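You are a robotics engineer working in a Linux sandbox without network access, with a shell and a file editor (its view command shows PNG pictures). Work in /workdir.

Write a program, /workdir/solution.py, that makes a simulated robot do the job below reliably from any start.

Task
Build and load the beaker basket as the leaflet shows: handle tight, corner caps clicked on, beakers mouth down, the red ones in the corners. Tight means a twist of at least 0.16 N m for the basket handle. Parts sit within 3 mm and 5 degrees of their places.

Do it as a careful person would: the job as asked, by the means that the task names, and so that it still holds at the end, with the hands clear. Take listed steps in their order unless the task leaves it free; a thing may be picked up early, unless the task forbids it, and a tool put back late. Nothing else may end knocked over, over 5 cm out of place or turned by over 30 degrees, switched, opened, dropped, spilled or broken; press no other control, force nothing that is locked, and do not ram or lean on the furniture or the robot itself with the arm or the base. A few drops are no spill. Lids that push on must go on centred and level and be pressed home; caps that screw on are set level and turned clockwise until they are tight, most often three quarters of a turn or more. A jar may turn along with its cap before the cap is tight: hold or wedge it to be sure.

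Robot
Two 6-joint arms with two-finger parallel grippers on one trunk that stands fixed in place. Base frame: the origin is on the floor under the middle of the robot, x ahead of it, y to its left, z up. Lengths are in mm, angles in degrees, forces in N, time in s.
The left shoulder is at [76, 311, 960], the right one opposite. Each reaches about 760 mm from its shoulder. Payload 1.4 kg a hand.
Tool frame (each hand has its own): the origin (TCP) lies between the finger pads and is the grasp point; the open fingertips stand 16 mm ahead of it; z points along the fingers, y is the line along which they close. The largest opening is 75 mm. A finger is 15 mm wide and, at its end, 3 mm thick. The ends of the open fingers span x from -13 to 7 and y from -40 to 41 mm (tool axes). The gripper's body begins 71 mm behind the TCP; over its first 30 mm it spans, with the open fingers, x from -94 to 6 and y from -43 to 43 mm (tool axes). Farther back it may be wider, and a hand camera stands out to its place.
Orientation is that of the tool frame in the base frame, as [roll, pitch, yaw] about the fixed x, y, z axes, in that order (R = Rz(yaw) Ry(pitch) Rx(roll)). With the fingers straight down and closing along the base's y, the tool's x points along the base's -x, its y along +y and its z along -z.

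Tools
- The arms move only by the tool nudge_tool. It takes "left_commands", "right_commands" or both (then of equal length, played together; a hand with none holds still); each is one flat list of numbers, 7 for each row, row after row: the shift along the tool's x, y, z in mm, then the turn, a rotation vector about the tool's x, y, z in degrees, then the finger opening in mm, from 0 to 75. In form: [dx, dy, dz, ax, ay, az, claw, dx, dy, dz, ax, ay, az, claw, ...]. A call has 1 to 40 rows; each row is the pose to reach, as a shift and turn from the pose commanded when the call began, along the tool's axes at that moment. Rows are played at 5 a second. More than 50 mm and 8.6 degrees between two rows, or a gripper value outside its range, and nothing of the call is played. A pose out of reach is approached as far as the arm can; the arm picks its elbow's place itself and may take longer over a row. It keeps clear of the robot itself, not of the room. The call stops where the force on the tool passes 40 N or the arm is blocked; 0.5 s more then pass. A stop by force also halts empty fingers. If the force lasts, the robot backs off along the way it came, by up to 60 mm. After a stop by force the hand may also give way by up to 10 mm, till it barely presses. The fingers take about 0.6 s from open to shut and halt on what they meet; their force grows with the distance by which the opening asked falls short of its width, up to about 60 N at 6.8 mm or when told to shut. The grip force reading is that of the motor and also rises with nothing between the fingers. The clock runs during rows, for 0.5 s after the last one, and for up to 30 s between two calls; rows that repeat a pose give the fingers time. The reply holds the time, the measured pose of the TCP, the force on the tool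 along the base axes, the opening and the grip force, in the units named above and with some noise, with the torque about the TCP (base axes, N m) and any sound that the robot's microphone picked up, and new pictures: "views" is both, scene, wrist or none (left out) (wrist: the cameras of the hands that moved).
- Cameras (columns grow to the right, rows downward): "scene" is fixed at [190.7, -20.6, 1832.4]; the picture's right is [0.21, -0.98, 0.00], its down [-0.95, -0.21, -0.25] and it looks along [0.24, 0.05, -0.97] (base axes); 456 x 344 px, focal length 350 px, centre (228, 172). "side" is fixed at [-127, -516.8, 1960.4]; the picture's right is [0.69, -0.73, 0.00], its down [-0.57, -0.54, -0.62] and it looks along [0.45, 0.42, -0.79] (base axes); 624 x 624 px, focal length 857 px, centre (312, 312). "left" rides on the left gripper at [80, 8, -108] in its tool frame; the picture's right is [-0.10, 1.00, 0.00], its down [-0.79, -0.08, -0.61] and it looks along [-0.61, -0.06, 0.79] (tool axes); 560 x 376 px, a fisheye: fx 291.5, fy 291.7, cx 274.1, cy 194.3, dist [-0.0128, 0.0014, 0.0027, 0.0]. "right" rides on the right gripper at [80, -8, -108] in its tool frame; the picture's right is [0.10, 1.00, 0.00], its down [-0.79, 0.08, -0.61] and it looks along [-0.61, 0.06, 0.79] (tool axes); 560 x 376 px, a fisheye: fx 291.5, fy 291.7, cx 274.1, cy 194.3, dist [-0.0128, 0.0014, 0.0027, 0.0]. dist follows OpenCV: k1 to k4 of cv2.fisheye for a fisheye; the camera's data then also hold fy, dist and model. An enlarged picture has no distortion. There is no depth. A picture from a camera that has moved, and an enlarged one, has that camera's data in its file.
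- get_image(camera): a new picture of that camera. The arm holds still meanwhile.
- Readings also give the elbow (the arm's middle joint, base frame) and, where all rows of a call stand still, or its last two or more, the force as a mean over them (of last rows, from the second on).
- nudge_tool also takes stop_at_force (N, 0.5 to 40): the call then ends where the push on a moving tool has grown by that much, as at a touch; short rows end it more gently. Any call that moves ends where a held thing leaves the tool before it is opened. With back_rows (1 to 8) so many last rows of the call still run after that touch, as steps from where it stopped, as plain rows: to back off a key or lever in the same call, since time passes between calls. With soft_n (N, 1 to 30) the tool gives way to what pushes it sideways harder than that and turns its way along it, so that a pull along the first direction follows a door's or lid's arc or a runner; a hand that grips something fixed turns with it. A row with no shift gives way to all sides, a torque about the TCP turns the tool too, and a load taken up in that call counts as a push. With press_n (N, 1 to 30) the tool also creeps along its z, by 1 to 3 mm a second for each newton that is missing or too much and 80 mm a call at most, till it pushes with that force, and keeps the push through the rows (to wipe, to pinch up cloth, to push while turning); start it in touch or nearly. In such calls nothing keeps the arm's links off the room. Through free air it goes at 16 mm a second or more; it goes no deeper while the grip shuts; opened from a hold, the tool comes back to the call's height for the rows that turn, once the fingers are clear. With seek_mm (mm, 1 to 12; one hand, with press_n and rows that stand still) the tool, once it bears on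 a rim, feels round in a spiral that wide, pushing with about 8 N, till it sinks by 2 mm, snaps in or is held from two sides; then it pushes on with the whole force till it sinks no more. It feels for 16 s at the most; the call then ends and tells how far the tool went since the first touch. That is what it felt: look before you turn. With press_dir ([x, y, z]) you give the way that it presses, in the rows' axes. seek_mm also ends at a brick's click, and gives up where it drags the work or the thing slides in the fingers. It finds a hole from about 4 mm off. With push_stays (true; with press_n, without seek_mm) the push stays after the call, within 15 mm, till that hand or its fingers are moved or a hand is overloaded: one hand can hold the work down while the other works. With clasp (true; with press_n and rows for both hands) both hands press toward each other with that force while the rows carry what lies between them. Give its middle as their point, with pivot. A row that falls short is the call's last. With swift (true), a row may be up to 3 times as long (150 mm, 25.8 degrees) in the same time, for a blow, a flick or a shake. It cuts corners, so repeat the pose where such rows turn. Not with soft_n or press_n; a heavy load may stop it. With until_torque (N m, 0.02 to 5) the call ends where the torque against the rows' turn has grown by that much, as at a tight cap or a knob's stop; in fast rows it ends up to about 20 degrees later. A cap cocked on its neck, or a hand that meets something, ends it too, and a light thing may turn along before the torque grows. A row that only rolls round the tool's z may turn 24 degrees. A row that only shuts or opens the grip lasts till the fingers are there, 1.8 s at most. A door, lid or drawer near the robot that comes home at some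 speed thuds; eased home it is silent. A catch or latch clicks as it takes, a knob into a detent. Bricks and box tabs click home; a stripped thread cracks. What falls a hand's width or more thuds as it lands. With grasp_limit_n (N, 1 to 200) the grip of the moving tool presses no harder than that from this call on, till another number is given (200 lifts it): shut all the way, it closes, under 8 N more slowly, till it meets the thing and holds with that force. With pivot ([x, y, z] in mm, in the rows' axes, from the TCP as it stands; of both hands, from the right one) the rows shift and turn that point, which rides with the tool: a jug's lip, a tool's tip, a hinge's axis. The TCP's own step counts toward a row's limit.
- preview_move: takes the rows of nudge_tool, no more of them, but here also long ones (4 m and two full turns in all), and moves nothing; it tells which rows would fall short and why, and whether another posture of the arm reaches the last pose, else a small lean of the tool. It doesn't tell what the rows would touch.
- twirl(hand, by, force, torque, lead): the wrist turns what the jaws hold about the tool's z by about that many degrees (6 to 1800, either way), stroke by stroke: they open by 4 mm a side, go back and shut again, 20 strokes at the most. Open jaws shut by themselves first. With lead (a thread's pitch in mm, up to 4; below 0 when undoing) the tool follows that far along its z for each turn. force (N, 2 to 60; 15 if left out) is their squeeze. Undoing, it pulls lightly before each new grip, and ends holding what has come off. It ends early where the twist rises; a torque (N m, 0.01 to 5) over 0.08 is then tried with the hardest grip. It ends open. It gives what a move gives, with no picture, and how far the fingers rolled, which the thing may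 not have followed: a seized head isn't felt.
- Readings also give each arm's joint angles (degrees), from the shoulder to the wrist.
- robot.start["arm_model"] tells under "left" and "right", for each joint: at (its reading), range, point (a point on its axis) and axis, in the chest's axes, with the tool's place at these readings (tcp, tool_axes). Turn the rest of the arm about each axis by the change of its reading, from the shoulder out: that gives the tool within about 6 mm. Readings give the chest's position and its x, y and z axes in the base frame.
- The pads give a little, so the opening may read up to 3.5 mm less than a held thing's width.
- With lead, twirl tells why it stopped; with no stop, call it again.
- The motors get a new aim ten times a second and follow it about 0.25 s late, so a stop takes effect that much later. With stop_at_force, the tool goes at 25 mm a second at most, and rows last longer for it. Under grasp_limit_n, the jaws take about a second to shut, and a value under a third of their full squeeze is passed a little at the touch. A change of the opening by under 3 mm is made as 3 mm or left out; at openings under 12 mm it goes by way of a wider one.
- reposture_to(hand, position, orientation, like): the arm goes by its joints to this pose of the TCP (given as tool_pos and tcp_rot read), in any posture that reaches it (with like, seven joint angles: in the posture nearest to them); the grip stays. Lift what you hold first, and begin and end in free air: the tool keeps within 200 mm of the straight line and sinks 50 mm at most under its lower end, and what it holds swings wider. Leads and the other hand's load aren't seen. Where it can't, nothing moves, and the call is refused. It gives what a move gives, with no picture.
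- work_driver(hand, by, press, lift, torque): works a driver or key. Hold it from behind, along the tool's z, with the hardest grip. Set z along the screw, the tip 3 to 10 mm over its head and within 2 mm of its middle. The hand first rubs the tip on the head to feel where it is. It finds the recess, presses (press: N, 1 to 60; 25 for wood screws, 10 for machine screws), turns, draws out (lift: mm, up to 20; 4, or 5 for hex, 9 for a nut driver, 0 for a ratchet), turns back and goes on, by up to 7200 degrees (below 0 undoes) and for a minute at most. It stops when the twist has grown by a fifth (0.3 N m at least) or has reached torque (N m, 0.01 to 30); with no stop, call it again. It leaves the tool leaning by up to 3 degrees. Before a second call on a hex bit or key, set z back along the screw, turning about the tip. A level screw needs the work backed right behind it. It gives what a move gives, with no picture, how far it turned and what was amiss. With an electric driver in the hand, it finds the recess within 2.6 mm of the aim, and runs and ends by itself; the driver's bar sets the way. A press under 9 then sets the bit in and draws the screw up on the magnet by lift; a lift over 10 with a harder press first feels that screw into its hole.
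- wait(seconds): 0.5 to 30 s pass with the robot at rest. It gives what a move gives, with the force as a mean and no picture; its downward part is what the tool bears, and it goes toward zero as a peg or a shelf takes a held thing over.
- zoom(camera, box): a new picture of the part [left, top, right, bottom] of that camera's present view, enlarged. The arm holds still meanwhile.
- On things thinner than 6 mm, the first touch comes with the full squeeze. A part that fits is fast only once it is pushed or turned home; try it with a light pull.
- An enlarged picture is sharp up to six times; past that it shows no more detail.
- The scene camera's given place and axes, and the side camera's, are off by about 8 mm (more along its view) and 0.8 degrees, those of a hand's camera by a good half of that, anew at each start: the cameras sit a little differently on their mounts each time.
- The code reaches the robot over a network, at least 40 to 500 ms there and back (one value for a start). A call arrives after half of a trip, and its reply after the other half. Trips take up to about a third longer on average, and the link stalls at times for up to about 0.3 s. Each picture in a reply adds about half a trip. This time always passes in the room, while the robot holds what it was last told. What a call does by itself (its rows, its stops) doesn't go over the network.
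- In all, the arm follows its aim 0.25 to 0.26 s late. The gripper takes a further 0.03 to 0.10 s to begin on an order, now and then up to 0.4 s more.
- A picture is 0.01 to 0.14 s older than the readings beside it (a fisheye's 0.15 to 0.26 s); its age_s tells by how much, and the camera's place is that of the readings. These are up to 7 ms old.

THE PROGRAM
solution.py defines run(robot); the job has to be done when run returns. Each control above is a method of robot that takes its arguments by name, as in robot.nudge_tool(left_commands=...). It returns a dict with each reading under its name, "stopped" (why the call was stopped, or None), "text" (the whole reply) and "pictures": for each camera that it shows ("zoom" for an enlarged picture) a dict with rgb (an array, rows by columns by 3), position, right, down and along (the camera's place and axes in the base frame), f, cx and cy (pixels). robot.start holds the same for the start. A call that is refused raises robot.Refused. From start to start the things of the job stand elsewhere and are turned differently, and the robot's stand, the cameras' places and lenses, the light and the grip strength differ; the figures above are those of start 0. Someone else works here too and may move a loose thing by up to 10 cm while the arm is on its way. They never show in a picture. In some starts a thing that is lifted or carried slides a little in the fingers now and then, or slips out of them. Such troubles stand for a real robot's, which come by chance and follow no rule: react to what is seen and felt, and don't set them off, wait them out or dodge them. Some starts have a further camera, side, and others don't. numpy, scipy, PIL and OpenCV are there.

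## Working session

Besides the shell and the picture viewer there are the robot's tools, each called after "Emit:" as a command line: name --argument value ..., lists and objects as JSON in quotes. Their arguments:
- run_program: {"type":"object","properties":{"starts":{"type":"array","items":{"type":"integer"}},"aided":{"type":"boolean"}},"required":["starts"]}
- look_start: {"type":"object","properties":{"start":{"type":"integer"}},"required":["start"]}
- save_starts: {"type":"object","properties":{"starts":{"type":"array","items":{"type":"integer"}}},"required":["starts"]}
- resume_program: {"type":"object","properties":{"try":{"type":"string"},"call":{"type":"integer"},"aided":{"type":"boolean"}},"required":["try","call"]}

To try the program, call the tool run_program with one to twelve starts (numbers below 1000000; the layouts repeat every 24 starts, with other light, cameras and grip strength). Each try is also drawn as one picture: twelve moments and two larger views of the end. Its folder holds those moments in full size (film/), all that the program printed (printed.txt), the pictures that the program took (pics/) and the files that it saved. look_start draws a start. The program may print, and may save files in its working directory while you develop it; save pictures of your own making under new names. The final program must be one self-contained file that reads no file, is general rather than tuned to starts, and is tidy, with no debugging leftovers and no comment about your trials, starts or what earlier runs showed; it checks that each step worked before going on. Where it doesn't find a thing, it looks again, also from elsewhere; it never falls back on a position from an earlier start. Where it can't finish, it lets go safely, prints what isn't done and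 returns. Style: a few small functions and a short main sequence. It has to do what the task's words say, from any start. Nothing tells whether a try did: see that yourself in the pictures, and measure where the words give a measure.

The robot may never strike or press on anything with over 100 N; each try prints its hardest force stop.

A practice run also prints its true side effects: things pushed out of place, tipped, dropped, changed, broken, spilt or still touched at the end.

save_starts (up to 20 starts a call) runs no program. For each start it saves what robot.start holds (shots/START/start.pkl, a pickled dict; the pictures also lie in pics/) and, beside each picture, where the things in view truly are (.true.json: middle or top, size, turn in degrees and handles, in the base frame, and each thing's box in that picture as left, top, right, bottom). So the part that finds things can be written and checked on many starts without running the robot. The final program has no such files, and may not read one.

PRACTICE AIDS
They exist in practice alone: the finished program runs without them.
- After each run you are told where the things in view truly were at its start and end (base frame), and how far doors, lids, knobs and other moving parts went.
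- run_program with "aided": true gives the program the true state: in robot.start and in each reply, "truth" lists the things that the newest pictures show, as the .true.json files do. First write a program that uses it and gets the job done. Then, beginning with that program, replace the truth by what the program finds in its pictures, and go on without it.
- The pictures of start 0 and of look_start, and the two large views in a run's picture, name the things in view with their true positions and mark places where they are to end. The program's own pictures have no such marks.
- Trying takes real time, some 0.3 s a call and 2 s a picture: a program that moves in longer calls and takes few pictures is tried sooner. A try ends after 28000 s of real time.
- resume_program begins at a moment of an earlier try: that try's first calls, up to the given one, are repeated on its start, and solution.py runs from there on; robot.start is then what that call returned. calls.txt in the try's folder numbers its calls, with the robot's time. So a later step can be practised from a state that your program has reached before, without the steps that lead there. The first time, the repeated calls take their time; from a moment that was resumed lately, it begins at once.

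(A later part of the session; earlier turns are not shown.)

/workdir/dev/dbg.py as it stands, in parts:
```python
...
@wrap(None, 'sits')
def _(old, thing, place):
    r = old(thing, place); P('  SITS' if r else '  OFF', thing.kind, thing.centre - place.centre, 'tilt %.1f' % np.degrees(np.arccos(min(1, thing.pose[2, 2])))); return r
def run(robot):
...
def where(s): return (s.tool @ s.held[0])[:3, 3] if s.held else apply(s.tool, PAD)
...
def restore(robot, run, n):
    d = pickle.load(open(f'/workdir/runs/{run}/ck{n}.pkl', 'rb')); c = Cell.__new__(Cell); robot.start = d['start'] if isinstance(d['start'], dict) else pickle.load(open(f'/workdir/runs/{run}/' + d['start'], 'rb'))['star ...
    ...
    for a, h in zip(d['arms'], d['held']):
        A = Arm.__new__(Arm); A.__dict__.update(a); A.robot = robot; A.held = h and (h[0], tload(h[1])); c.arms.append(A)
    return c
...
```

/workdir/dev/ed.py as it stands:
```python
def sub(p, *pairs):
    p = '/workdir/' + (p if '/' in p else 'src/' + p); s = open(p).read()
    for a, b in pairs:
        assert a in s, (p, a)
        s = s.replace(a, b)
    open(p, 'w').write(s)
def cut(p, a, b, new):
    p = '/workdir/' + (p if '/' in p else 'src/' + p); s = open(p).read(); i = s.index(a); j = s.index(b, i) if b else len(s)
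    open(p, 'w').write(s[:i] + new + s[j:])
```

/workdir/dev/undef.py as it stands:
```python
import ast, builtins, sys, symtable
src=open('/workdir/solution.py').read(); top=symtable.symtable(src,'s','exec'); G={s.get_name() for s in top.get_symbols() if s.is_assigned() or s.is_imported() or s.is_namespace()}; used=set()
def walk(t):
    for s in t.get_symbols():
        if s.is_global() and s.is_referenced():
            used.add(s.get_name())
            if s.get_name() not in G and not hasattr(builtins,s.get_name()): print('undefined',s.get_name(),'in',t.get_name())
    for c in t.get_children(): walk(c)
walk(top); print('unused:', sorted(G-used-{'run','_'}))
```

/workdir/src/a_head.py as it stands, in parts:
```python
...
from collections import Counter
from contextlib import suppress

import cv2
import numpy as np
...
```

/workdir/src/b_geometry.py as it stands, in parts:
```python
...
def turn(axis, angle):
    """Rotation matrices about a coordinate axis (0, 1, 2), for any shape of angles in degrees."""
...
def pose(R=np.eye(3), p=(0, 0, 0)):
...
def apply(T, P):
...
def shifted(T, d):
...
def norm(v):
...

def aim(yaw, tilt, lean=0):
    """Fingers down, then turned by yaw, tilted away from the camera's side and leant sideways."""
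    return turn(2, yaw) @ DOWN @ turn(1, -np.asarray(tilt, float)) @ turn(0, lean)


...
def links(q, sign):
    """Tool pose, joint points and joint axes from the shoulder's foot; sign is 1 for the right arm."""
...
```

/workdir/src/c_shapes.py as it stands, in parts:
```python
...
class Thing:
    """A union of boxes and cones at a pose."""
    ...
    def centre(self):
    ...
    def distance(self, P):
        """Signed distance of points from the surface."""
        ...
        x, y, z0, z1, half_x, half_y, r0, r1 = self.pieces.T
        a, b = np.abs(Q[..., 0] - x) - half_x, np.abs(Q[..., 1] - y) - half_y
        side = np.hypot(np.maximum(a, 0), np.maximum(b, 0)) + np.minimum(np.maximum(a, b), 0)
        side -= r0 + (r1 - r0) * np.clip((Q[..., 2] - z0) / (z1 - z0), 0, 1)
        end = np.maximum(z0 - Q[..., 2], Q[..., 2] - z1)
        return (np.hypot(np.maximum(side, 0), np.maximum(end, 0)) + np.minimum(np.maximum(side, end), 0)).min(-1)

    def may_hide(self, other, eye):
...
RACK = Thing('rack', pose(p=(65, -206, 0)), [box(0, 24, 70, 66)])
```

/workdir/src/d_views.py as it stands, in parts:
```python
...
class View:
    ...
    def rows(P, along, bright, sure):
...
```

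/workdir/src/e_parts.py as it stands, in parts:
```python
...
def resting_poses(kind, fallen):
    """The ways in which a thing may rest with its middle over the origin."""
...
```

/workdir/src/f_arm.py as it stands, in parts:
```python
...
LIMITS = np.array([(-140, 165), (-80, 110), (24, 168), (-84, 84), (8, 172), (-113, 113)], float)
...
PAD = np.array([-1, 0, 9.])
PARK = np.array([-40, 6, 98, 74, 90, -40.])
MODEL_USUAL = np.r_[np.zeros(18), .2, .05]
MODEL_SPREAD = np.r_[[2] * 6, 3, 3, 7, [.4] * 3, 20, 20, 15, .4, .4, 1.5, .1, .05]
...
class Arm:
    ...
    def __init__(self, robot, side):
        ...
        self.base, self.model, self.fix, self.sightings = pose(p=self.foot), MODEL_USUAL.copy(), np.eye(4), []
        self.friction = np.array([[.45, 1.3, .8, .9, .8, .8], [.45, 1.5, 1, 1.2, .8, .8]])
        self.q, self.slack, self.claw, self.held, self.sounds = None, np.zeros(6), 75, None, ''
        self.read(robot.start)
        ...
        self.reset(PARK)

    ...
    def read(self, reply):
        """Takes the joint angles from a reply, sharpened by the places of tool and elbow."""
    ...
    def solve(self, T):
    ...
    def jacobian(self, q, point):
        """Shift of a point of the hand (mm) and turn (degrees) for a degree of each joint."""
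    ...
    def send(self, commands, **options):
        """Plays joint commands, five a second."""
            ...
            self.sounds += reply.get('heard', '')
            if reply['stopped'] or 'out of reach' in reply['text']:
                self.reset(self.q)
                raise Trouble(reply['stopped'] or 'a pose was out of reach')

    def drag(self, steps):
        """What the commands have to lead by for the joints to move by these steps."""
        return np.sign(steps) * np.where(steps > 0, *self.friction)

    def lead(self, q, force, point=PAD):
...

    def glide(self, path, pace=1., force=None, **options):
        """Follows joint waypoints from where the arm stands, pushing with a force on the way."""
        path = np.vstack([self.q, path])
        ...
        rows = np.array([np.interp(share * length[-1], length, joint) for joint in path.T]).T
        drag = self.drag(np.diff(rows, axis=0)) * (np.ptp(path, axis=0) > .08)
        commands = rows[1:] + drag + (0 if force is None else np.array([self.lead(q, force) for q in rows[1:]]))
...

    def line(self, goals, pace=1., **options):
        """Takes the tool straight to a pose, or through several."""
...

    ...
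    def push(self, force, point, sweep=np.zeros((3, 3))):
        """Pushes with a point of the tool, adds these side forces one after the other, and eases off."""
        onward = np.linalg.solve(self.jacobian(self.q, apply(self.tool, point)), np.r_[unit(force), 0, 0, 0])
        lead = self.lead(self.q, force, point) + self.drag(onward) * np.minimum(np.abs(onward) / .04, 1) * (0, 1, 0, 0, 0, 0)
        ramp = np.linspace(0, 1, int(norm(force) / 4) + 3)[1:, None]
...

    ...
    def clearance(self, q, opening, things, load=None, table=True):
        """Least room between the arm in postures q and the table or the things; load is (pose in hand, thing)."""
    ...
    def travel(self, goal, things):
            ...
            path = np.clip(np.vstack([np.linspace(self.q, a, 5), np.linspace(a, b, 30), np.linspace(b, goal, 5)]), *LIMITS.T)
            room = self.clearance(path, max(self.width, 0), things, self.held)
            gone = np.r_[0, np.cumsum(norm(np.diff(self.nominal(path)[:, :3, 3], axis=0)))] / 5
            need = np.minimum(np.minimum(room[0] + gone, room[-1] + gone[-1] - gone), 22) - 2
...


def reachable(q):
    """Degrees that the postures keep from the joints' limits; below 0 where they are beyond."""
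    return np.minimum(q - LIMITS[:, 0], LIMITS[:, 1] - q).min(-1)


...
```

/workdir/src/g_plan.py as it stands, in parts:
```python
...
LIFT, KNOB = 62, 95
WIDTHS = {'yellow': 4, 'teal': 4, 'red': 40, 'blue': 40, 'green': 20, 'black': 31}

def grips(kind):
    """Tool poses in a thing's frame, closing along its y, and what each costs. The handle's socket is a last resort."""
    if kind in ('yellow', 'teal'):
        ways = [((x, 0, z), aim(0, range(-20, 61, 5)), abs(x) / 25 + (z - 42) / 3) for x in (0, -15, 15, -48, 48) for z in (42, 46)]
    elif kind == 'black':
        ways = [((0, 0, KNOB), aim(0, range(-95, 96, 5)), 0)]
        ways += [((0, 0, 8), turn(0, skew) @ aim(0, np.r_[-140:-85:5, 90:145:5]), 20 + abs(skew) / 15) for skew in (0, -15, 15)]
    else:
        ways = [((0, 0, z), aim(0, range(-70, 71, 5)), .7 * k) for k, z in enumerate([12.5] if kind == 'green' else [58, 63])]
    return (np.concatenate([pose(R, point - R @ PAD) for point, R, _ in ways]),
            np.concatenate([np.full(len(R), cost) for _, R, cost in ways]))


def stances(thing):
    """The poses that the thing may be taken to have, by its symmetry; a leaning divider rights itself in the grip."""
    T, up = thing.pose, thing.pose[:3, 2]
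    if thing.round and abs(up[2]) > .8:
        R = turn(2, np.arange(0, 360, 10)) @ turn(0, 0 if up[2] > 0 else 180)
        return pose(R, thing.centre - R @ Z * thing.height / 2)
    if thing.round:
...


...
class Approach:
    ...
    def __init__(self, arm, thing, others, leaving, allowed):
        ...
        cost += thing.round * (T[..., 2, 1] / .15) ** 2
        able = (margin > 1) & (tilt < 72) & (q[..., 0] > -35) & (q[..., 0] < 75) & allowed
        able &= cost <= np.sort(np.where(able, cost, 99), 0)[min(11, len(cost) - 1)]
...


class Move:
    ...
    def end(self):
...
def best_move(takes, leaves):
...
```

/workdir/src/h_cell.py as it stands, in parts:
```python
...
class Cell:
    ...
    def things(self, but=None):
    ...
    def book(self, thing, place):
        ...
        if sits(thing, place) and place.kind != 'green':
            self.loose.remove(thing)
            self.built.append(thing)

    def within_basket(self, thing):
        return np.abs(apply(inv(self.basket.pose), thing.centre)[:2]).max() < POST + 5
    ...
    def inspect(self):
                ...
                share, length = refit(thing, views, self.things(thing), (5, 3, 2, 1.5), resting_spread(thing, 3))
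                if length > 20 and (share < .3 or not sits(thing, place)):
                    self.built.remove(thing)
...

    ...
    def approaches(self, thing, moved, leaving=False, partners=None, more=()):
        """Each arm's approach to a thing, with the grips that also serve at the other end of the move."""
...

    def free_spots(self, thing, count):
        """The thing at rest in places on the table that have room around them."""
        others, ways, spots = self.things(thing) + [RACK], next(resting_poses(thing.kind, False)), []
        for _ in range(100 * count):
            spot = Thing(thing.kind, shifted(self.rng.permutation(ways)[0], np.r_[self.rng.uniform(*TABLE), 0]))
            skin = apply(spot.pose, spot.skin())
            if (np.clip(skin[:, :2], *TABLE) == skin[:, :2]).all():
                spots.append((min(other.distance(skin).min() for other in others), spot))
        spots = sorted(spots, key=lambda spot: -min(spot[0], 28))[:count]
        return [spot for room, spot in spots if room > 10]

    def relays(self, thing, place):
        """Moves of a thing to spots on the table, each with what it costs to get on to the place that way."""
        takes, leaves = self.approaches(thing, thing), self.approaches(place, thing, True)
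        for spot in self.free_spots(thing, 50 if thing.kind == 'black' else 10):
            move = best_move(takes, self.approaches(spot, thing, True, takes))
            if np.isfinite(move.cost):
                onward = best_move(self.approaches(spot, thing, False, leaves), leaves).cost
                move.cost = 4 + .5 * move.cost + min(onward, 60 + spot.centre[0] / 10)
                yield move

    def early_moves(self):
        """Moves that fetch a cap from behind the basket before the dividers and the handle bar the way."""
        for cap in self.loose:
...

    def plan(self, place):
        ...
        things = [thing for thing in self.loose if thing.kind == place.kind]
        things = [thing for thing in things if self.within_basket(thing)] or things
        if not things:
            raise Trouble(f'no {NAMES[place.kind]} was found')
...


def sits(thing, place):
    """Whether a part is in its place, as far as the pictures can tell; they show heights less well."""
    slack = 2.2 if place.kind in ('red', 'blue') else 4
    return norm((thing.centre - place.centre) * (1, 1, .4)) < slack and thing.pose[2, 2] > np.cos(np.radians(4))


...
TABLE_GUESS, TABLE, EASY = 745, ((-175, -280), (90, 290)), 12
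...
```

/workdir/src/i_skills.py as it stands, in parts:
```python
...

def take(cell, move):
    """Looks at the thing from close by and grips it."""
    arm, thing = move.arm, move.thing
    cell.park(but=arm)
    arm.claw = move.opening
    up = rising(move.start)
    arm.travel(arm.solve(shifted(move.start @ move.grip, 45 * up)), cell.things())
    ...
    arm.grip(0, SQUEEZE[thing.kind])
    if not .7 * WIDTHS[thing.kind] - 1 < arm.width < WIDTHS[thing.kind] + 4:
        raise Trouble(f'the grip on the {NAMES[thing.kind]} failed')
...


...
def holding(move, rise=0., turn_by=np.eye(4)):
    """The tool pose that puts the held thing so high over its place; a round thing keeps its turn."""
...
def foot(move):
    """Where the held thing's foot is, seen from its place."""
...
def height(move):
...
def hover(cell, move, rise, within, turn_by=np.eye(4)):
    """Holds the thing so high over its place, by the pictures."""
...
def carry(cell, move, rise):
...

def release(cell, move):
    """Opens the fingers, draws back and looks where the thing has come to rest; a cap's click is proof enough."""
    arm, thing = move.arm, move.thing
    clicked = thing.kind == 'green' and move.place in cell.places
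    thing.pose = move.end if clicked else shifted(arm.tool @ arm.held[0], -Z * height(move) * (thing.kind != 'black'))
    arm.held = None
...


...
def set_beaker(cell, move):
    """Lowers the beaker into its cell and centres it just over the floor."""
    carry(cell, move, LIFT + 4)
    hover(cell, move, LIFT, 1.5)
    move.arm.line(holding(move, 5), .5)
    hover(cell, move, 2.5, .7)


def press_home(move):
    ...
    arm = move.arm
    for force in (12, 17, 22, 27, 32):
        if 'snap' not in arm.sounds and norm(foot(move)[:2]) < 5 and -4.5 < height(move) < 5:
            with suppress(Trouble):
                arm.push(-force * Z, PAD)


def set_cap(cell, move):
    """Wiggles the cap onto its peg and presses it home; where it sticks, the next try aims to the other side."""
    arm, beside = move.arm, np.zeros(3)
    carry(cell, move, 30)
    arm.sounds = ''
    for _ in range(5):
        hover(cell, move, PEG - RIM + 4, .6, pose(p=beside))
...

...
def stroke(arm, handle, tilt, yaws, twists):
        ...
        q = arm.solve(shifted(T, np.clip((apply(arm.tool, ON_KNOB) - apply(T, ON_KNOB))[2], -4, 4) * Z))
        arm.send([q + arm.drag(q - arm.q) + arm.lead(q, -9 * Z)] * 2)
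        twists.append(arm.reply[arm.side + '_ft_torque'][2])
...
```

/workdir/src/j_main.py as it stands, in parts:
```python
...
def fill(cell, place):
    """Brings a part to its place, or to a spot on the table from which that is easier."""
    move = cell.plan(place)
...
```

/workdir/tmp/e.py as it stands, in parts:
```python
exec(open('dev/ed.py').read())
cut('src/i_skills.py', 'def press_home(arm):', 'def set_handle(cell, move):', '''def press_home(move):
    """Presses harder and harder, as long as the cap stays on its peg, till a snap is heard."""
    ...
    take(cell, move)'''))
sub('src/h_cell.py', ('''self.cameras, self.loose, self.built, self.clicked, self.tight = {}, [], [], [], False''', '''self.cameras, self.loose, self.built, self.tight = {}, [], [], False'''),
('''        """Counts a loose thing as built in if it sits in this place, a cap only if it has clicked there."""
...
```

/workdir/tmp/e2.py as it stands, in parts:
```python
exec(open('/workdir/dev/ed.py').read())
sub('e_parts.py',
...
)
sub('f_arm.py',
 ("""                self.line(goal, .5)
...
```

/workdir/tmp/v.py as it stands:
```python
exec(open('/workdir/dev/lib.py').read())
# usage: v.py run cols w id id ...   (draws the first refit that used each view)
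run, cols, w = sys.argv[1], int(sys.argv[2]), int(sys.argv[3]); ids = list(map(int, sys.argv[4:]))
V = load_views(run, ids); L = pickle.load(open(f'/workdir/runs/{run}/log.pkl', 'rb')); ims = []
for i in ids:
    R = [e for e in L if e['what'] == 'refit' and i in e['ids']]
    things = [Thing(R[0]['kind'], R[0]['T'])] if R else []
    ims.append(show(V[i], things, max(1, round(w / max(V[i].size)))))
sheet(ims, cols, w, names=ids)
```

```bash
cd /workdir && for s in 25 26 32 35 38 39 44; do echo "== $s"; grep -E "TRUE (juice|corner|divider|basket)|SITS (red|blue)|OFF (red|blue)" runs/023_start$s/out.txt | grep -B1 "TRUE juice" | grep -v "^--" | paste - - | awk '{printf "%s %s %s %s %s | %s %s %s %s\n",$2,$3,$4,$5,$6,$(NF-7),$(NF-6),$(NF-5),$(NF-4)}' | tr -s ' ' | tr '\n' ';' | cut -c1-900; echo; grep "TRUE corner" runs/023_start$s/out.txt | cut -c20-60 | tr '\n' ' '; grep BASKET runs/023_start$s/out.txt | tail -1; done
```

```text
== 25
SITS red [-0.15 0.46 0.75] | [ 61. -63. 42.];OFF blue [-0.11 3.09 0.85] | beaker [61. 2. 42.];SITS blue [-1.06 -0.44 0.78] | beaker [60. -2. 42.];SITS red [-0.3 -0.56 0.55] | beaker [60. 60. 42.];SITS blue [-0.08 0.19 0.81] | [ -2. -64. 42.];SITS blue [-0.62 0.67 0.44] | beaker [-2. 61. 42.];SITS red [ 0.7 -0.67 | beaker [-63. -64. 42.];SITS blue [-0.33 0.46 0.53] | beaker [-64. -1. 42.];SITS red [-0.43 0.53 0.29] | beaker [-64. 61. 42.];

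r cap [  99. -102.   60.] yaw -180.0 tilt r cap [99. 99. 60.] yaw -43.0 tilt 0 r cap [-101.   99.   60.] yaw -59.0 tilt  1327.3   BASKET [-1.27 -1.41 -0.13] share 0.65 0.65 26
== 26
SITS red [0.77 0.77 0.65] | [ 63. -58. 42.];SITS blue [0.33 1.1 0.44] | beaker [62. 3. 42.];SITS red [ 1.43 -1.63 | beaker [64. 64. 42.];SITS blue [0.42 0.14 0.69] | [ 1. -59. 42.];SITS blue [-0.51 -0.53 0.66] | [ 1. 64. 42.];OFF red [ 1.79 -1.64 | beaker [-60. -60. 42.];SITS red [-0.39 -1.08 0.61] | beaker [-61. -60. 42.];SITS blue [-0.31 -0.24 0.22] | beaker [-62. 3. 42.];SITS red [1.23 0.84 0.1 | beaker [-60. 66. 42.];SITS red [ 0.69 -0.21 | beaker [63. 65. 42.];

r cap [101. -98.  60.] yaw 153.0 tilt 0 r cap [102. 103.  60.] yaw 73.0 tilt 0 r cap [-98. 103.  60.] yaw -106.0 tilt 0 1229.7   BASKET [ 1.2   3.01 -0.19] share 0.60 0.60 26
== 32
SITS red [0.39 0.12 0.67] | [ 61. -63. 42.];SITS blue [ 0.75 -1.81 | beaker [61. -2. 42.];SITS red [-0.61 -0.36 0.21] | beaker [60. 62. 42.];SITS blue [0.89 0.1 0.2 | [ -2. -62. 42.];SITS blue [ 1.23 -0.93 | beaker [-1. 61. 42.];SITS red [-0.98 0.26 0.45] | beaker [-65. -62. 42.];SITS blue [-1.76 1.05 0.24] | beaker [-65. 0. 42.];SITS red [0.32 0.46 0.09] | beaker [-64. 63. 42.];SITS blue [0.03 0.67 0.12] | beaker [60. 0. 42.];SITS blue [ 0.33 -1.3 | [ -2. -64. 42.];SITS blue [ 0.27 -1.61 | [ -2. -64. 42.];SITS blue [-0.79 -1.21 0.83] | [ -2. -63. 42.];

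r cap [  98. -101.   60.] yaw -109.0 tilt r cap [99. 99. 60.] yaw -82.0 tilt 0 r cap [-101.  100.   60.] yaw 121.0 tilt  1473.9   BASKET [-1.34 -0.18 -0.27] share 0.64 0.64 26
== 35
SITS red [0.06 1.18 0.13] | [ 61. -64. 42.];SITS blue [-0.64 0.63 1.07] | beaker [62. -2. 42.];SITS red [-0.78 1.27 0.79] | beaker [61. 60. 42.];SITS blue [ 0.81 -0.08 | [ 0. -64. 42.];SITS blue [0.78 0.4 0.78] | [ 0. 59. 42.];SITS red [0.44 0.33 0.89] | beaker [-62. -65. 42.];OFF blue [-0.21 2.21 0.88] | beaker [-63. -2. 42.];SITS blue [0.58 0.56 0.36] | beaker [-62. -2. 42.];SITS red [-1.64 1.45 0.43] | beaker [-64. 60. 42.];SITS blue [-0.05 1.39 0.9 | beaker [-63. -2. 42.];SITS red [-0.42 -0.36 0.1 | [ 60. -66. 42.];SITS blue [-0.25 0.57 0.79] | beaker [-1. 59. 42.];

r cap [  99. -104.   60.] yaw -74.0 tilt  r cap [99. 97. 60.] yaw -37.0 tilt 0 r cap [-186.  -39.    9.] yaw 45.0 tilt 8 r cap [-101.   97.   60.] yaw 74.0 tilt 0 1684.9   BASKET [-0.6  -2.76 -0.03] share 0.63 0.63 26
== 38
TRUE corner cap [ 97. | beaker [116. 165. 36.];SITS red [-1.36 0.3 0.31] | [ 59. -60. 42.];SITS blue [-0.04 0.16 0.32] | beaker [60. 2. 42.];SITS red [-0.12 0.25 0.75] | beaker [62. 64. 42.];SITS blue [ 1.08 -0.23 | [ -2. -59. 42.];SITS blue [ 1.12 -0.08 | [ 0. 65. 42.];SITS red [0.59 0.39 0.36] | beaker [-64. -57. 42.];SITS blue [-0.59 -0.22 0.48] | beaker [-64. 4. 42.];OFF red [-3.36 0.9 0.3 | beaker [-65. 67. 42.];

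r cap [ 97. -99.  60.] yaw 23.0 tilt 0 r cap [-103.  -95.   60.] yaw -88.0 tilt  r cap [-100.  105.   60.] yaw -24.0 tilt  1150.7   BASKET [-1.47  2.74 -1.13] share 0.55 0.55 26
== 39
TRUE corner cap [-102. -102. | beaker [-128. 167. 36.];SITS red [-0.03 0.55 0.29] | [ 60. -63. 42.];SITS blue [-1.56 -0.37 0.66] | beaker [59. -2. 42.];SITS red [0.44 0.69 0.91] | beaker [61. 61. 42.];SITS blue [-1. -1.1 0.79] | [ -3. -64. 42.];SITS blue [0.78 1.07 0.76] | [ 0. 60. 42.];SITS red [ 0.24 -1.17 | beaker [-64. -65. 42.];SITS blue [ 0.15 -0.83 | beaker [-65. -3. 42.];SITS red [ 0.01 -0.48 | beaker [-65. 60. 42.];SITS blue [-1.91 0.36 0.84] | beaker [-66. -2. 42.];

r cap [  98. -102.   60.] yaw 16.0 tilt 0 r cap [98. 98. 60.] yaw -102.0 tilt 0 r cap [-102. -102.   60.] yaw -113.0 tilt 1156.4   BASKET [-1.32 -1.87  0.12] share 0.65 0.65 26
== 44
SITS red [-0.53 -0.81 0.31] | [ 56. -63. 42.];SITS blue [-1.52 -0.04 0.07] | beaker [56. 0. 42.];SITS red [-0.22 -0.29 0.09] | beaker [56. 62. 42.];SITS blue [-1.11 -0.06 0.36] | [ -6. -62. 42.];SITS blue [-0.61 -0.36 0.53] | beaker [-6. 61. 42.];SITS red [ 0.65 -0.27 | beaker [-66. -63. 42.];SITS blue [-1.47 0.09 0.18] | beaker [-69. -1. 42.];OFF red [-0.3 2.25 0.42] | beaker [-68. 63. 42.];SITS red [-0.64 0.1 0.57] | beaker [-69. 61. 42.];SITS blue [-0.37 -0.49 0.59] | [ -5. -62. 42.];

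r cap [  96. -101.   60.] yaw -18.0 tilt  r cap [ 95. 100.  60.] yaw 166.0 tilt 0 r cap [-113. -137.    9.] yaw -163.0 tilt r cap [-106.   99.   60.] yaw 166.0 tilt  1167.7   BASKET [-4.94 -0.4   0.33] share 0.65 0.65 26
```

```bash
cd /workdir && grep -E "(OFF|SITS) (yellow|teal|black)" runs/023_start*/out.txt | awk '{$1=substr($1,15,2); print}' | awk '/OFF/ || NR%6==0' | cut -c1-80; grep -v -E "learn|stops so far" runs/023_start33/out.txt | grep -B32 -m1 "OFF teal\|OFF yellow" | cut -c1-170
```

```text
25 242.7 OFF yellow [-4.44 -0.38 1.17] tilt 0.1
25 292.1 OFF yellow [-4.02 0.02 0.97] tilt 0.5
25 454.7 SITS teal [ 0.21 -0.24 0.11] tilt 1.3
26 340.9 SITS black [-0.37 -0.33 3.62] tilt 0.2
32 174.1 SITS yellow [-1.65 -0.54 1.02] tilt 0.6
33 174.4 OFF yellow [ 3.91 -0.87 1.28] tilt 0.8
33 223.2 SITS yellow [-1.96 -0.36 0.63] tilt 0.5
35 232.4 SITS yellow [1.46 0.33 1.16] tilt 0.8
38 232.4 SITS teal [ 0.62 -0.57 -0.24] tilt 1.1
39 291.9 SITS teal [0.49 0.13 0.97] tilt 0.8
42 161.1 SITS yellow [-2.6 -0.22 0.89] tilt 1.5
44 254.7 SITS teal [0.47 0.15 0.54] tilt 1.3
47 273.9 SITS teal [-0.55 -0.31 1.06] tilt 1.7
 115.6   refit yellow [0, 1, 2, 3, 4, 5] 0.00 685 at [ 0. 31. 32.] moved [0. 0. 0. 0. 0. 0.]
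 115.6 seek False [6, 7, 8, 9, 10, 11] [('red', -27, 158, 37), ('red', -152, 127, 38), ('red', 114, 308, 37), ('red', 41, 250, 37), ('blu', -131, 293, 37), ('blu', -46, 2
 115.6 CHECKPOINT 52 0
 115.6 PLAN yellow [ 0. 31.  6.]  right from [  66.47 -189.49   27.11] tilt 40 cost 3.9 at [ 0.  0. 42.] rooms [12.72 23.06] open 24.0 q [ 20.  41.  99.   0. 104.  17.] [
 134.4   refit yellow [12, 13, 14] 0.80 227 at [  65.76 -188.96   27.08] moved [-0.71  0.52 -0.02  1.14  0.28  0.36]
 137.4   line [  64.88 -190.2    66.45] err [-0.8  -1.35 -0.62 -0.03  0.19  0.07]
 139.0   align 2 calls [ -1.18   2.46 -21.27] -> [-0.71 -0.11 -0.37 -0.54  0.18 -0.  ]
 140.9   line [  65.09 -189.56   43.16] err [-0.68 -0.72  0.09 -0.15  0.12  0.32]
 140.9   align 0 calls [ 0.69  0.71 -0.08] -> [ 0.69  0.71 -0.08  0.15 -0.12 -0.32]
 142.6   grip (0, 40) 3.2 52.3
 144.8   line [  61.25 -188.44   56.74] err [-4.63 -0.01 -6.27  0.12  0.8   0.08]
 148.0   refit yellow [15, 16, 17] 0.54 216 at [-4.41 32.31 99.23] moved [-1.33 -0.05  1.04  0.43 -0.15  0.51]
 148.0   refit yellow [15, 16, 17] 0.81 213 at [ -4.59  32.2  101.84] moved [-1.51 -0.25  3.66  1.39  0.05  0.64]
 151.1   line [-0.55 30.42 58.74] err [-2.11 -0.64 -7.24 -0.42  0.55  0.46]
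 160.8   align 7 calls [ 6.4  -1.97 -9.85] -> [ 0.84 -0.64  2.7  -0.25 -0.07 -0.17]
 160.8   refit yellow [18, 19, 20] 0.86 205 at [-1.05 30.   89.26] moved [ 0.26 -0.27 -0.65 -0.12 -0.13  0.01]
 160.8   refit yellow [18, 19, 20] 0.87 205 at [-0.83 29.98 89.28] moved [ 0.48 -0.29 -0.63 -0.23 -0.14 -0.01]
 165.0   line [-3.32 33.54 38.38] err [ 1.65  2.52  2.42  0.42 -0.89 -0.13]
 165.0   BASKET [-1.28  0.22  0.09] share 0.79 0.79 1
 165.0   refit yellow [21, 22, 23] 0.82 199 at [-2.93 32.19 64.63] moved [ 0.39 -0.15 -0.49  0.02  0.22  0.05]
 165.0   refit yellow [21, 22, 23] 0.82 201 at [-2.63 32.23 64.57] moved [ 0.69 -0.11 -0.55  0.06  0.22  0.06]
 167.8   line [-1.44 31.93  6.08] err [-0.11  0.71  0.08 -0.04  0.15  0.16]
 170.3   push [-0. -0. -8.] [-1.44 31.93  6.08] -> [-1.61 32.07  6.  ] F 
 170.3   refit yellow [24, 25, 26] 0.76 179 at [-1.99 32.35 31.82] moved [-0.07  0.22 -0.43  0.02 -0.09  0.02]
 170.3   refit yellow [24, 25, 26] 0.81 165 at [ 2.11 32.12 32.18] moved [ 4.03 -0.02 -0.06 -0.75 -0.14 -0.01]
 172.4   grip (14.7,) 15.0 0.1
 174.4   line [-2.26 32.63 86.24] err [-0.94 -0.43 -4.99 -0.34  0.2   0.01]
 174.4   refit yellow [27, 28, 29] 0.82 216 at [ 2.58 30.35 33.28] moved [ 0.46 -1.77  1.28 -0.09  0.01 -0.18]
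 174.4   OFF yellow [ 3.91 -0.87  1.28] tilt 0.8
```

```bash
cd /workdir && grep -A1 -E "(OFF|SITS) (yellow|teal)" runs/023_start{25,33,42}/out.txt | grep -v "^--" | cut -c15-90; python3 tmp/v.py 023_start33 3 560 27 28 29
```

```text
25/out.txt: 196.9   SITS yellow [-1.36 -0.13  0.44] tilt 0.5
25/out.txt- 196.9   TRUE divider [-1. 31. 32.] yaw 0.0 tilt 0
25/out.txt: 242.7   OFF yellow [-4.44 -0.38  1.17] tilt 0.1
25/out.txt- 242.7   TRUE divider [ -1. -31.  32.] yaw 0.0 tilt 0
25/out.txt: 292.1   OFF yellow [-4.02  0.02  0.97] tilt 0.5
25/out.txt- 292.1   TRUE divider [ -2. -31.  32.] yaw 0.0 tilt 0
25/out.txt: 342.7   SITS yellow [-0.91 -0.64  0.96] tilt 0.6
25/out.txt- 342.7   TRUE divider [ -2. -31.  32.] yaw 0.0 tilt 0
25/out.txt: 397.6   SITS teal [0.04 0.58 0.33] tilt 1.0
25/out.txt- 397.6   TRUE divider [30.  1. 32.] yaw 90.0 tilt 0
25/out.txt: 454.7   SITS teal [ 0.21 -0.24  0.11] tilt 1.3
25/out.txt- 454.7   TRUE divider [-32.   0.  32.] yaw 89.0 tilt 1
33/out.txt: 174.4   OFF yellow [ 3.91 -0.87  1.28] tilt 0.8
33/out.txt- 174.4   TRUE divider [-1. 31. 32.] yaw 0.0 tilt 0
33/out.txt: 223.2   SITS yellow [-1.96 -0.36  0.63] tilt 0.5
33/out.txt- 223.2   TRUE divider [-3. 31. 32.] yaw 0.0 tilt 0
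33/out.txt: 282.4   SITS yellow [ 0.09 -0.28  1.03] tilt 0.5
33/out.txt- 282.4   TRUE divider [ -2. -31.  32.] yaw 0.0 tilt 0
33/out.txt: 337.5   SITS teal [0.45 0.05 0.55] tilt 1.4
33/out.txt- 337.5   TRUE divider [29. -1. 32.] yaw 90.0 tilt 0
33/out.txt: 380.2   SITS teal [ 0.33 -0.24  0.43] tilt 1.5
33/out.txt- 380.2   TRUE divider [-33.  -1.  32.] yaw 90.0 tilt 0
42/out.txt: 161.1   SITS yellow [-2.6  -0.22  0.89] tilt 1.5
42/out.txt- 161.1   TRUE divider [-1. 30. 32.] yaw 0.0 tilt 0
42/out.txt: 192.9   SITS yellow [-2.94 -0.36  1.45] tilt 0.8
42/out.txt- 192.9   TRUE divider [ -1. -31.  32.] yaw 0.0 tilt 0
42/out.txt: 229.0   SITS teal [ 0.65 -1.02 -0.03] tilt 1.2
42/out.txt- 229.0   TRUE divider [31. -1. 32.] yaw 90.0 tilt 0
42/out.txt: 270.3   SITS teal [ 0.   -1.73 -0.15] tilt 0.3
42/out.txt- 270.3   TRUE divider [-31.  -1.  32.] yaw 90.0 tilt 0
```

View /workdir/tmp/a.png

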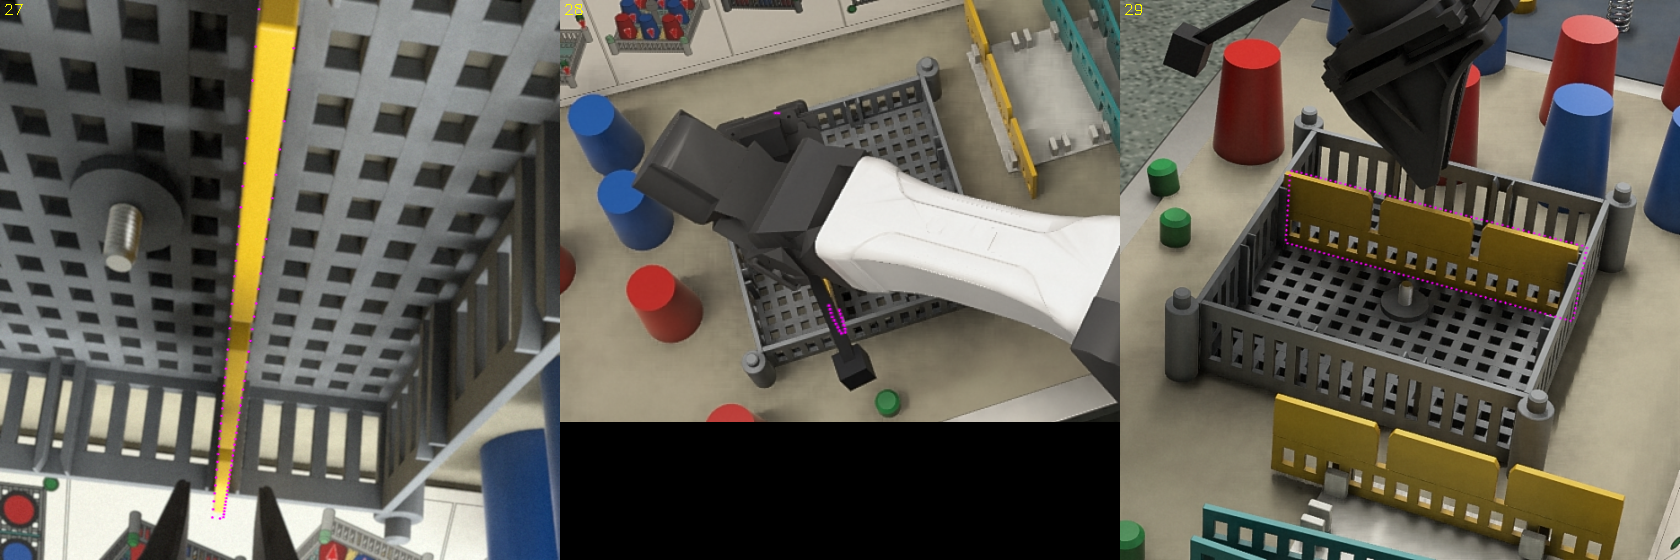

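```bash
cd /workdir && cp -r src src_023 && cat > tmp/e1.py <<'EOF'
exec(open('/workdir/dev/ed.py').read())
sub('b_geometry.py', ('''def aim(yaw''', '''def outside(a, b):
    """Signed distance from a square corner, given the distances beyond its two faces."""
    return np.hypot(np.maximum(a, 0), np.maximum(b, 0)) + np.minimum(np.maximum(a, b), 0)


def aim(yaw'''))
sub('c_shapes.py', ('''        a, b = np.abs(Q[..., 0] - x) - half_x, np.abs(Q[..., 1] - y) - half_y
        side = np.hypot(np.maximum(a, 0), np.maximum(b, 0)) + np.minimum(np.maximum(a, b), 0)
''', '''        side = outside(np.abs(Q[..., 0] - x) - half_x, np.abs(Q[..., 1] - y) - half_y)
'''), ('''        end = np.maximum(z0 - Q[..., 2], Q[..., 2] - z1)
        return (np.hypot(np.maximum(side, 0), np.maximum(end, 0)) + np.minimum(np.maximum(side, end), 0)).min(-1)
''', '''        return outside(side, np.maximum(z0 - Q[..., 2], Q[..., 2] - z1)).min(-1)
'''))
sub('f_arm.py', ('''def reachable(q):
    """Degrees that the postures keep from the joints' limits; below 0 where they are beyond."""
    return np.minimum(q - LIMITS[:, 0], LIMITS[:, 1] - q).min(-1)
''', '''def body_room(q):
    """Room that the hand has to spare toward the robot's own stand and shoulder."""
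    P = apply(links(q, 1)[0], [(76, 0, -129), (-62, 0, -88)])
    stand, shoulder = outside(P[..., 0] - 89, P[..., 2] + 118), outside(norm(P[..., :2]) - 31, P[..., 2] - 48)
    return (np.minimum(stand, shoulder) - (47, 88)).min(-1)


def reachable(q):
    """About how many degrees the postures keep from the joints' limits and the robot's body; below 0 where they are beyond."""
    return np.minimum(np.minimum(q - LIMITS[:, 0], LIMITS[:, 1] - q).min(-1), body_room(q) / 3)
'''),
('''            room = self.clearance(path, max(self.width, 0), things, self.held)
''', '''            room = np.minimum(self.clearance(path, max(self.width, 0), things, self.held), body_room(path))
'''),
('''        self.friction = np.array([[.45, 1.3, .8, .9, .8, .8], [.45, 1.5, 1, 1.2, .8, .8]])
''', '''        self.drags, self.balks = [], []
'''),
('''MODEL_USUAL =''', '''FRICTION = np.array([[.5, 1.15, .9, .8, .75, .7], [.5, 1.55, 1.1, 1.1, .8, .7]])
MODEL_USUAL ='''),
('''    def drag(self, steps):
        """What the commands have to lead by for the joints to move by these steps."""
        return np.sign(steps) * np.where(steps > 0, *self.friction)
''', '''    def drag(self, q, ways):
        """What the commands have to lead by for the joints to move these ways, from what it took in like postures."""
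        total, count = FRICTION.copy(), np.ones((2, 6))
        for posture, felt, lead in self.drags:
            weight = (.03 + 2 * np.exp(-(norm(posture - q) / 28) ** 2)) * np.array([felt > 0, felt < 0])
            total, count = total + weight * lead * felt, count + weight
        forth, back = total / count
        return (np.sign(ways) * (forth + back) + forth - back) / 2
'''))
cut('f_arm.py', '        drag = self.drag(np.diff(rows', '    def line(', '''        ways, run = np.zeros((len(rows), 6)), np.zeros(6)
        for k, step in enumerate(np.diff(rows, axis=0) * (np.ptp(path, axis=0) > .08), 1):
            run = np.where(run * step < -1e-6, 0, run) + step
            ways[k] = run
        drag = self.drag(rows[-1], ways)
        commands = rows + drag
        self.send([*commands[1:], commands[-1], rows[-1] + drag[0]], **options)
        if pace >= .5:
            self.drags.append((self.q, np.sign(run) * (np.abs(run) > .7), drag[-1] + np.clip(rows[-1] - self.q, -.8, .8)))

''')
sub('f_arm.py', ('''    def glide(self, path, pace=1., force=None, **options):
        """Follows joint waypoints from where the arm stands, pushing with a force on the way."""''', '''    def glide(self, path, pace=1., **options):
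        """Follows joint waypoints from where the arm stands."""'''),
('self.drag(onward) *', 'self.drag(self.q, onward) *'),
('''            if reply['stopped'] or 'out of reach' in reply['text']:
''', '''            if 'left the tool' in reply['text']:
                self.held = None
            if reply['stopped'] or 'out of reach' in reply['text']:
'''))
sub('i_skills.py', ('arm.drag(q - arm.q)', 'arm.drag(q, q - arm.q)'))
EOF
python3 tmp/e1.py; grep -n "force=\|friction" src/*.py dev/dbg.py | cut -c1-160
```

```text
src/f_arm.py:40:    """Moves in joint space with its friction made up for, and learns where its hand truly is."""
src/j_main.py:33:                arm.line(shifted(arm.tool, (8 - arm.tool[2, 3]) * Z), .3, stop_at_force=8)
dev/dbg.py:30:    finally: LOG.append(dict(what='send', side=s.side, t=STATE['t'], c=np.array(c), q0=q0, q=s.q, w=s.width, claw=s.claw, fr=s.friction.copy(), F=
```

```bash
cd /workdir && cat > tmp/e2.py <<'EOF'
exec(open('/workdir/dev/ed.py').read())
sub('dev/dbg.py', (' fr=s.friction.copy(),', ''), ("A.__dict__.update(a); A.robot", "A.__dict__.update(dict(drags=[], balks=[]) | a); A.robot"))
cut('g_plan.py', 'def grips(kind)', 'def stances', '''@cache
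def grips(kind):
    """Tool poses in a thing's frame, closing along its y, and what each costs. The dear ones are for awkward cases."""
    usual, other = np.arange(-70, 71, 5), np.arange(30, 331, 10)
    if kind in ('yellow', 'teal'):
        ways = [((x, 0, z), aim(0, range(-20, 61, 5)), abs(x) / 25 + (z - 42) / 3) for x in (0, -15, 15, -48, 48) for z in (42, 46)]
    elif kind == 'black':
        ways = [((0, 0, KNOB), aim(0, range(-95, 96, 5)), 0)]
        ways += [((0, 0, 8), turn(0, skew) @ aim(0, np.r_[-140:-85:5, 90:145:5]), 20 + abs(skew) / 15) for skew in (0, -15, 15)]
    elif kind == 'green':
        ways = [(Z * (5 + 7 * np.abs(aim(0, usual)[:, 2]).sum(1, keepdims=True)), aim(0, usual), 0)]
        ways += [(10 * Z - 4 * aim(0, other)[..., 2], aim(0, other), 8)]
    else:
        ways = [(58 * Z, aim(0, usual), 0), (63 * Z, aim(0, usual), 1.5), (48 * Z - 5 * aim(0, other)[..., 2], aim(0, other), 8)]
    return (np.concatenate([pose(R, point - R @ PAD) for point, R, _ in ways]),
            np.concatenate([np.full(len(R), cost) for _, R, cost in ways]))


''')
sub('a_head.py', ('from contextlib import suppress\n', 'from contextlib import suppress\nfrom functools import cache\n'))
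sub('g_plan.py', ('''        able = (margin > 1)''', '''        cost += sum(2 * np.exp(-(norm(q - posture) / 20) ** 2) for posture in arm.balks)
        able = (margin > 1)'''))
cut('h_cell.py', '    def free_spots', '    def early_moves', '''    def free_spots(self, thing, count):
        """The thing at rest in places on the table that have room around them; one that has fallen may also lie."""
        others, ways, spots = self.things(thing) + [RACK], list(resting_poses(thing.kind, not stands(thing))), []
        for _ in range(100 * count):
            way = self.rng.permutation(ways[int(thing.kind != 'black' and not stands(thing) and self.rng.random() < .8)])[0]
            spot = Thing(thing.kind, shifted(way, np.r_[self.rng.uniform(*TABLE), 0]))
            skin = apply(spot.pose, spot.skin())
            if (np.clip(skin[:, :2], *TABLE) == skin[:, :2]).all():
                spots.append((min(other.distance(skin).min() for other in others), spot))
        spots = sorted(spots, key=lambda spot: -min(spot[0], 28))[:count]
        return [spot for room, spot in spots if room > 10]

    def relays(self, thing, place):
        """Moves of a thing to spots on the table, each with what it costs to get on to the place that way."""
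        takes, leaves = self.approaches(thing, thing), self.approaches(place, thing, True)
        for spot in self.free_spots(thing, 10 if stands(thing) else 50):
            move = best_move(takes, self.approaches(spot, thing, True, takes))
            if np.isfinite(move.cost):
                onward = best_move(self.approaches(spot, thing, False, leaves), leaves).cost
                move.cost = 4 + .5 * move.cost + min(onward, 60 + spot.centre[0] / 10)
                yield move

''')
sub('h_cell.py', ('''        things = [thing for thing in things if self.within_basket(thing)] or things
''', '''        things = ([thing for thing in things if norm(thing.centre - place.centre) < 30]
                  or [thing for thing in things if self.within_basket(thing)] or things)
'''),
('''def sits(thing, place):
    """Whether a part is in its place, as far as the pictures can tell; they show heights less well."""
    slack = 2.2 if place.kind in ('red', 'blue') else 4
    return norm((thing.centre - place.centre) * (1, 1, .4)) < slack and thing.pose[2, 2] > np.cos(np.radians(4))
''', '''def stands(thing):
    return thing.pose[2, 2] > .9


def sits(thing, place, slack=2.):
    """Whether a part is in its place, as far as the pictures can tell; they show heights and a divider's ends less well."""
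    miss = (thing.centre - place.centre) @ place.pose[:3, :3] * (1 if place.round else .3, 1, .4)
    return norm(miss) < (slack if place.kind in ('red', 'blue') else 4) and thing.pose[2, 2] > np.cos(np.radians(4))
'''),
('not sits(thing, place)):', 'not sits(thing, place, 2.6)):'),
('''            self.loose.remove(thing)
            self.built.append(thing)

    def within''', '''            thing.pose = thing.pose if thing.round else place.pose
            self.loose.remove(thing)
            self.built.append(thing)

    def within'''))
sub('dev/dbg.py', ('def _(old, thing, place):\n    r = old(thing, place);', 'def _(old, thing, place, *a):\n    r = old(thing, place, *a);'))
sub('i_skills.py', ('arm.width < WIDTHS[thing.kind] + 4:', 'arm.width < 1.15 * WIDTHS[thing.kind] + 3.5:'),
('''    clicked = thing.kind == 'green' and move.place in cell.places
''', '''    clicked = thing.kind == 'green' and 'snap' in arm.sounds
'''),
('''    arm.claw = move.opening
''', '''    arm.claw, arm.sounds = move.opening, ''
'''),
('''    carry(cell, move, 30)
    arm.sounds = ''
''', '''    carry(cell, move, 30)
'''),
('''    for force in (12, 17, 22, 27, 32):
        if 'snap' not in arm.sounds and norm(foot(move)[:2]) < 5 and -4.5 < height(move) < 5:
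            with suppress(Trouble):
                arm.push(-force * Z, PAD)
''', '''    with suppress(Trouble):
        for force in (12, 17, 22, 27, 32):
            if 'snap' not in arm.sounds and norm(foot(move)[:2]) < 5 and -4.5 < height(move) < 5:
                arm.push(-force * Z, PAD)
'''),
('''    """Lowers the beaker into its cell and centres it just over the floor."""
    carry(cell, move, LIFT + 4)
    hover(cell, move, LIFT, 1.5)
    move.arm.line(holding(move, 5), .5)
    hover(cell, move, 2.5, .7)
''', '''    """Lowers the beaker into its cell, centres it just over the floor and lets it down along the shoulder's arc."""
    arm = move.arm
    carry(cell, move, LIFT + 4)
    hover(cell, move, LIFT, 1.5)
    arm.line(holding(move, 5), .5)
    arc = arm.jacobian(arm.q, move.end[:3, 3])[:3, 1] @ move.end[:3, :3]
    hover(cell, move, 2.5, .7, pose(p=arc / arc[2] * (2.5, 2.5, 0)))
    arm.push(-2 * Z, PAD)
'''))
sub('j_main.py', ('''    take(cell, move)
''', '''    arm.balks.append(arm.solve(move.start @ move.grip))
    take(cell, move)
    arm.balks[-1] = arm.solve(move.end @ move.grip)
'''), ('''    release(cell, move)
''', '''    release(cell, move)
    arm.balks.pop()
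'''), ('''    """Brings a part to its place, or to a spot on the table from which that is easier."""''', '''    """Brings a part to its place, or to a spot from which that is easier; a posture in which this fails is noted."""'''))
EOF
python3 tmp/e2.py && dev/mk.sh x1 && python3 dev/undef.py; grep -n "def set_cap" -A22 src/i_skills.py; grep -n "TRUE\|STOP\|push\|PRINT" runs/023_start33/out.txt | sed -n '/corner/,$p' | head -60 | cut -c1-170
```

```text
1788 solution.py
unused: ['VIEWS', 'restore']
160:def set_cap(cell, move):
161-    """Wiggles the cap onto its peg and presses it home; where it sticks, the next try aims to the other side."""
162-    arm, beside = move.arm, np.zeros(3)
163-    carry(cell, move, 30)
164-    for _ in range(5):
165-        hover(cell, move, PEG - RIM + 4, .6, pose(p=beside))
166-        arm.line(holding(move, 4, pose(p=beside)), .3)
167-        for side, inward in ((2, 0), (3, 1), (3.5, 1.5)):
168-            if height(move) > 2.5 and norm(foot(move)[:2]) < 4 and 'snap' not in arm.sounds:
169-                to_peg = move.end[:3, :3] @ -unit(foot(move) * (1, 1, 0))
170-                arm.push(-1.5 * side * Z, arm.held[0][:3, 3], circling(side) + inward * to_peg)
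171-        if 'snap' not in arm.sounds:
172-            measure_held(cell, arm)
173-            press_home(move)
174-        if 'snap' in arm.sounds:
175-            return
176-        beside = np.clip((beside - foot(move)) * (.7, .7, 0), -2.5, 2.5)
177-        arm.line(shifted(arm.tool, (PEG - RIM + 7 - height(move)) * Z), .4)
178-    raise Trouble('the cap does not click on')
179-
180-
181-def set_handle(cell, move):
182-    arm = move.arm
800:1290.5   TRUE corner cap [-188.   59.    9.] yaw -160.0 tilt 7
832:1327.5   push [-0. -0. -3.] [  88.64 -105.13   57.27] -> [  87.77 -105.51   51.4 ] F 
838:1331.3   push [ -0.  -0. -12.] [  87.14 -105.73   51.5 ] -> [  87.72 -106.4    51.11] F 
841:1334.7   push [ -0.  -0. -17.] [  87.72 -106.4    51.11] -> [  87.11 -106.02   50.16] F snap
846:1338.0   TRUE corner cap [  87. -105.   60.] yaw -180.0 tilt 0
935:1438.3   push [-0. -0. -3.] [96.15 94.26 57.18] -> [95.   95.71 51.81] F 
941:1441.7   push [ -0.  -0. -12.] [94.74 95.6  51.47] -> [94.42 96.02 51.09] F 
944:1444.9   push [ -0.  -0. -17.] [94.42 96.02 51.09] -> [94.44 95.76 50.02] F snap
949:1448.2   TRUE corner cap [94. 96. 60.] yaw -94.0 tilt 0
978:1481.6   push [-0. -0. -3.] [-112.22  -96.9    53.17] -> [-112.93  -97.07   50.73] F 
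983:1485.2   push [ -0.  -0. -12.] [-112.76  -97.42   50.67] -> [-113.29  -96.92   50.44] F 
986:1488.0   push [ -0.  -0. -17.] [-113.29  -96.92   50.44] -> [-112.9   -97.37   49.62] F snap
991:1491.2   TRUE corner cap [-113.  -97.   60.] yaw -10.0 tilt 0
1019:1522.8   push [-0. -0. -3.] [-104.86  103.76   58.67] -> [-108.59  103.02   51.84] F 
1025:1526.6   push [ -0.  -0. -12.] [-108.58  103.44   52.11] -> [-108.25  103.8    51.83] F 
1028:1529.8   push [ -0.  -0. -17.] [-108.25  103.8    51.83] -> [-108.73  104.12   50.46] F snap
1033:1533.1   TRUE juice beaker [-152.  127.   36.] yaw 88.0 tilt 180
1086:1595.4   TRUE juice beaker [ 49. -64.  42.] yaw 30.0 tilt 180
1134:1642.8   TRUE juice beaker [52. -2. 42.] yaw 57.0 tilt 180
1187:1694.9   TRUE juice beaker [53. 57. 42.] yaw 55.0 tilt 180
1239:1750.5   TRUE juice beaker [-11. -65.  42.] yaw 55.0 tilt 180
1307:1818.8   TRUE juice beaker [-8. 61. 42.] yaw 136.0 tilt 180
1372:1879.8   TRUE juice beaker [-72. -63.  42.] yaw 69.0 tilt 180
1424:1927.3   TRUE juice beaker [-73. -62.  42.] yaw 69.0 tilt 180
1478:1990.2   TRUE juice beaker [-73.   0.  42.] yaw 51.0 tilt 180
1531:2042.4   TRUE juice beaker [-71.  62.  42.] yaw 51.0 tilt 180
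1580:2107.1 PRINT Trying again: something is in the way of the hand
1591:2115.4 PRINT Trying again: something is in the way of the hand
1602:2123.7 PRINT Trying again: something is in the way of the hand
1651:2183.0 PRINT Trying again: something is in the way of the hand
1664:2193.1 PRINT Trying again: something is in the way of the hand
1679:2205.2 PRINT Trying again: something is in the way of the hand
1698:2221.8   TRUE juice beaker [ -5. -68.  42.] yaw 63.0 tilt 180
1699:2221.8 PRINT Setback: the red beaker is not where it was let go
```

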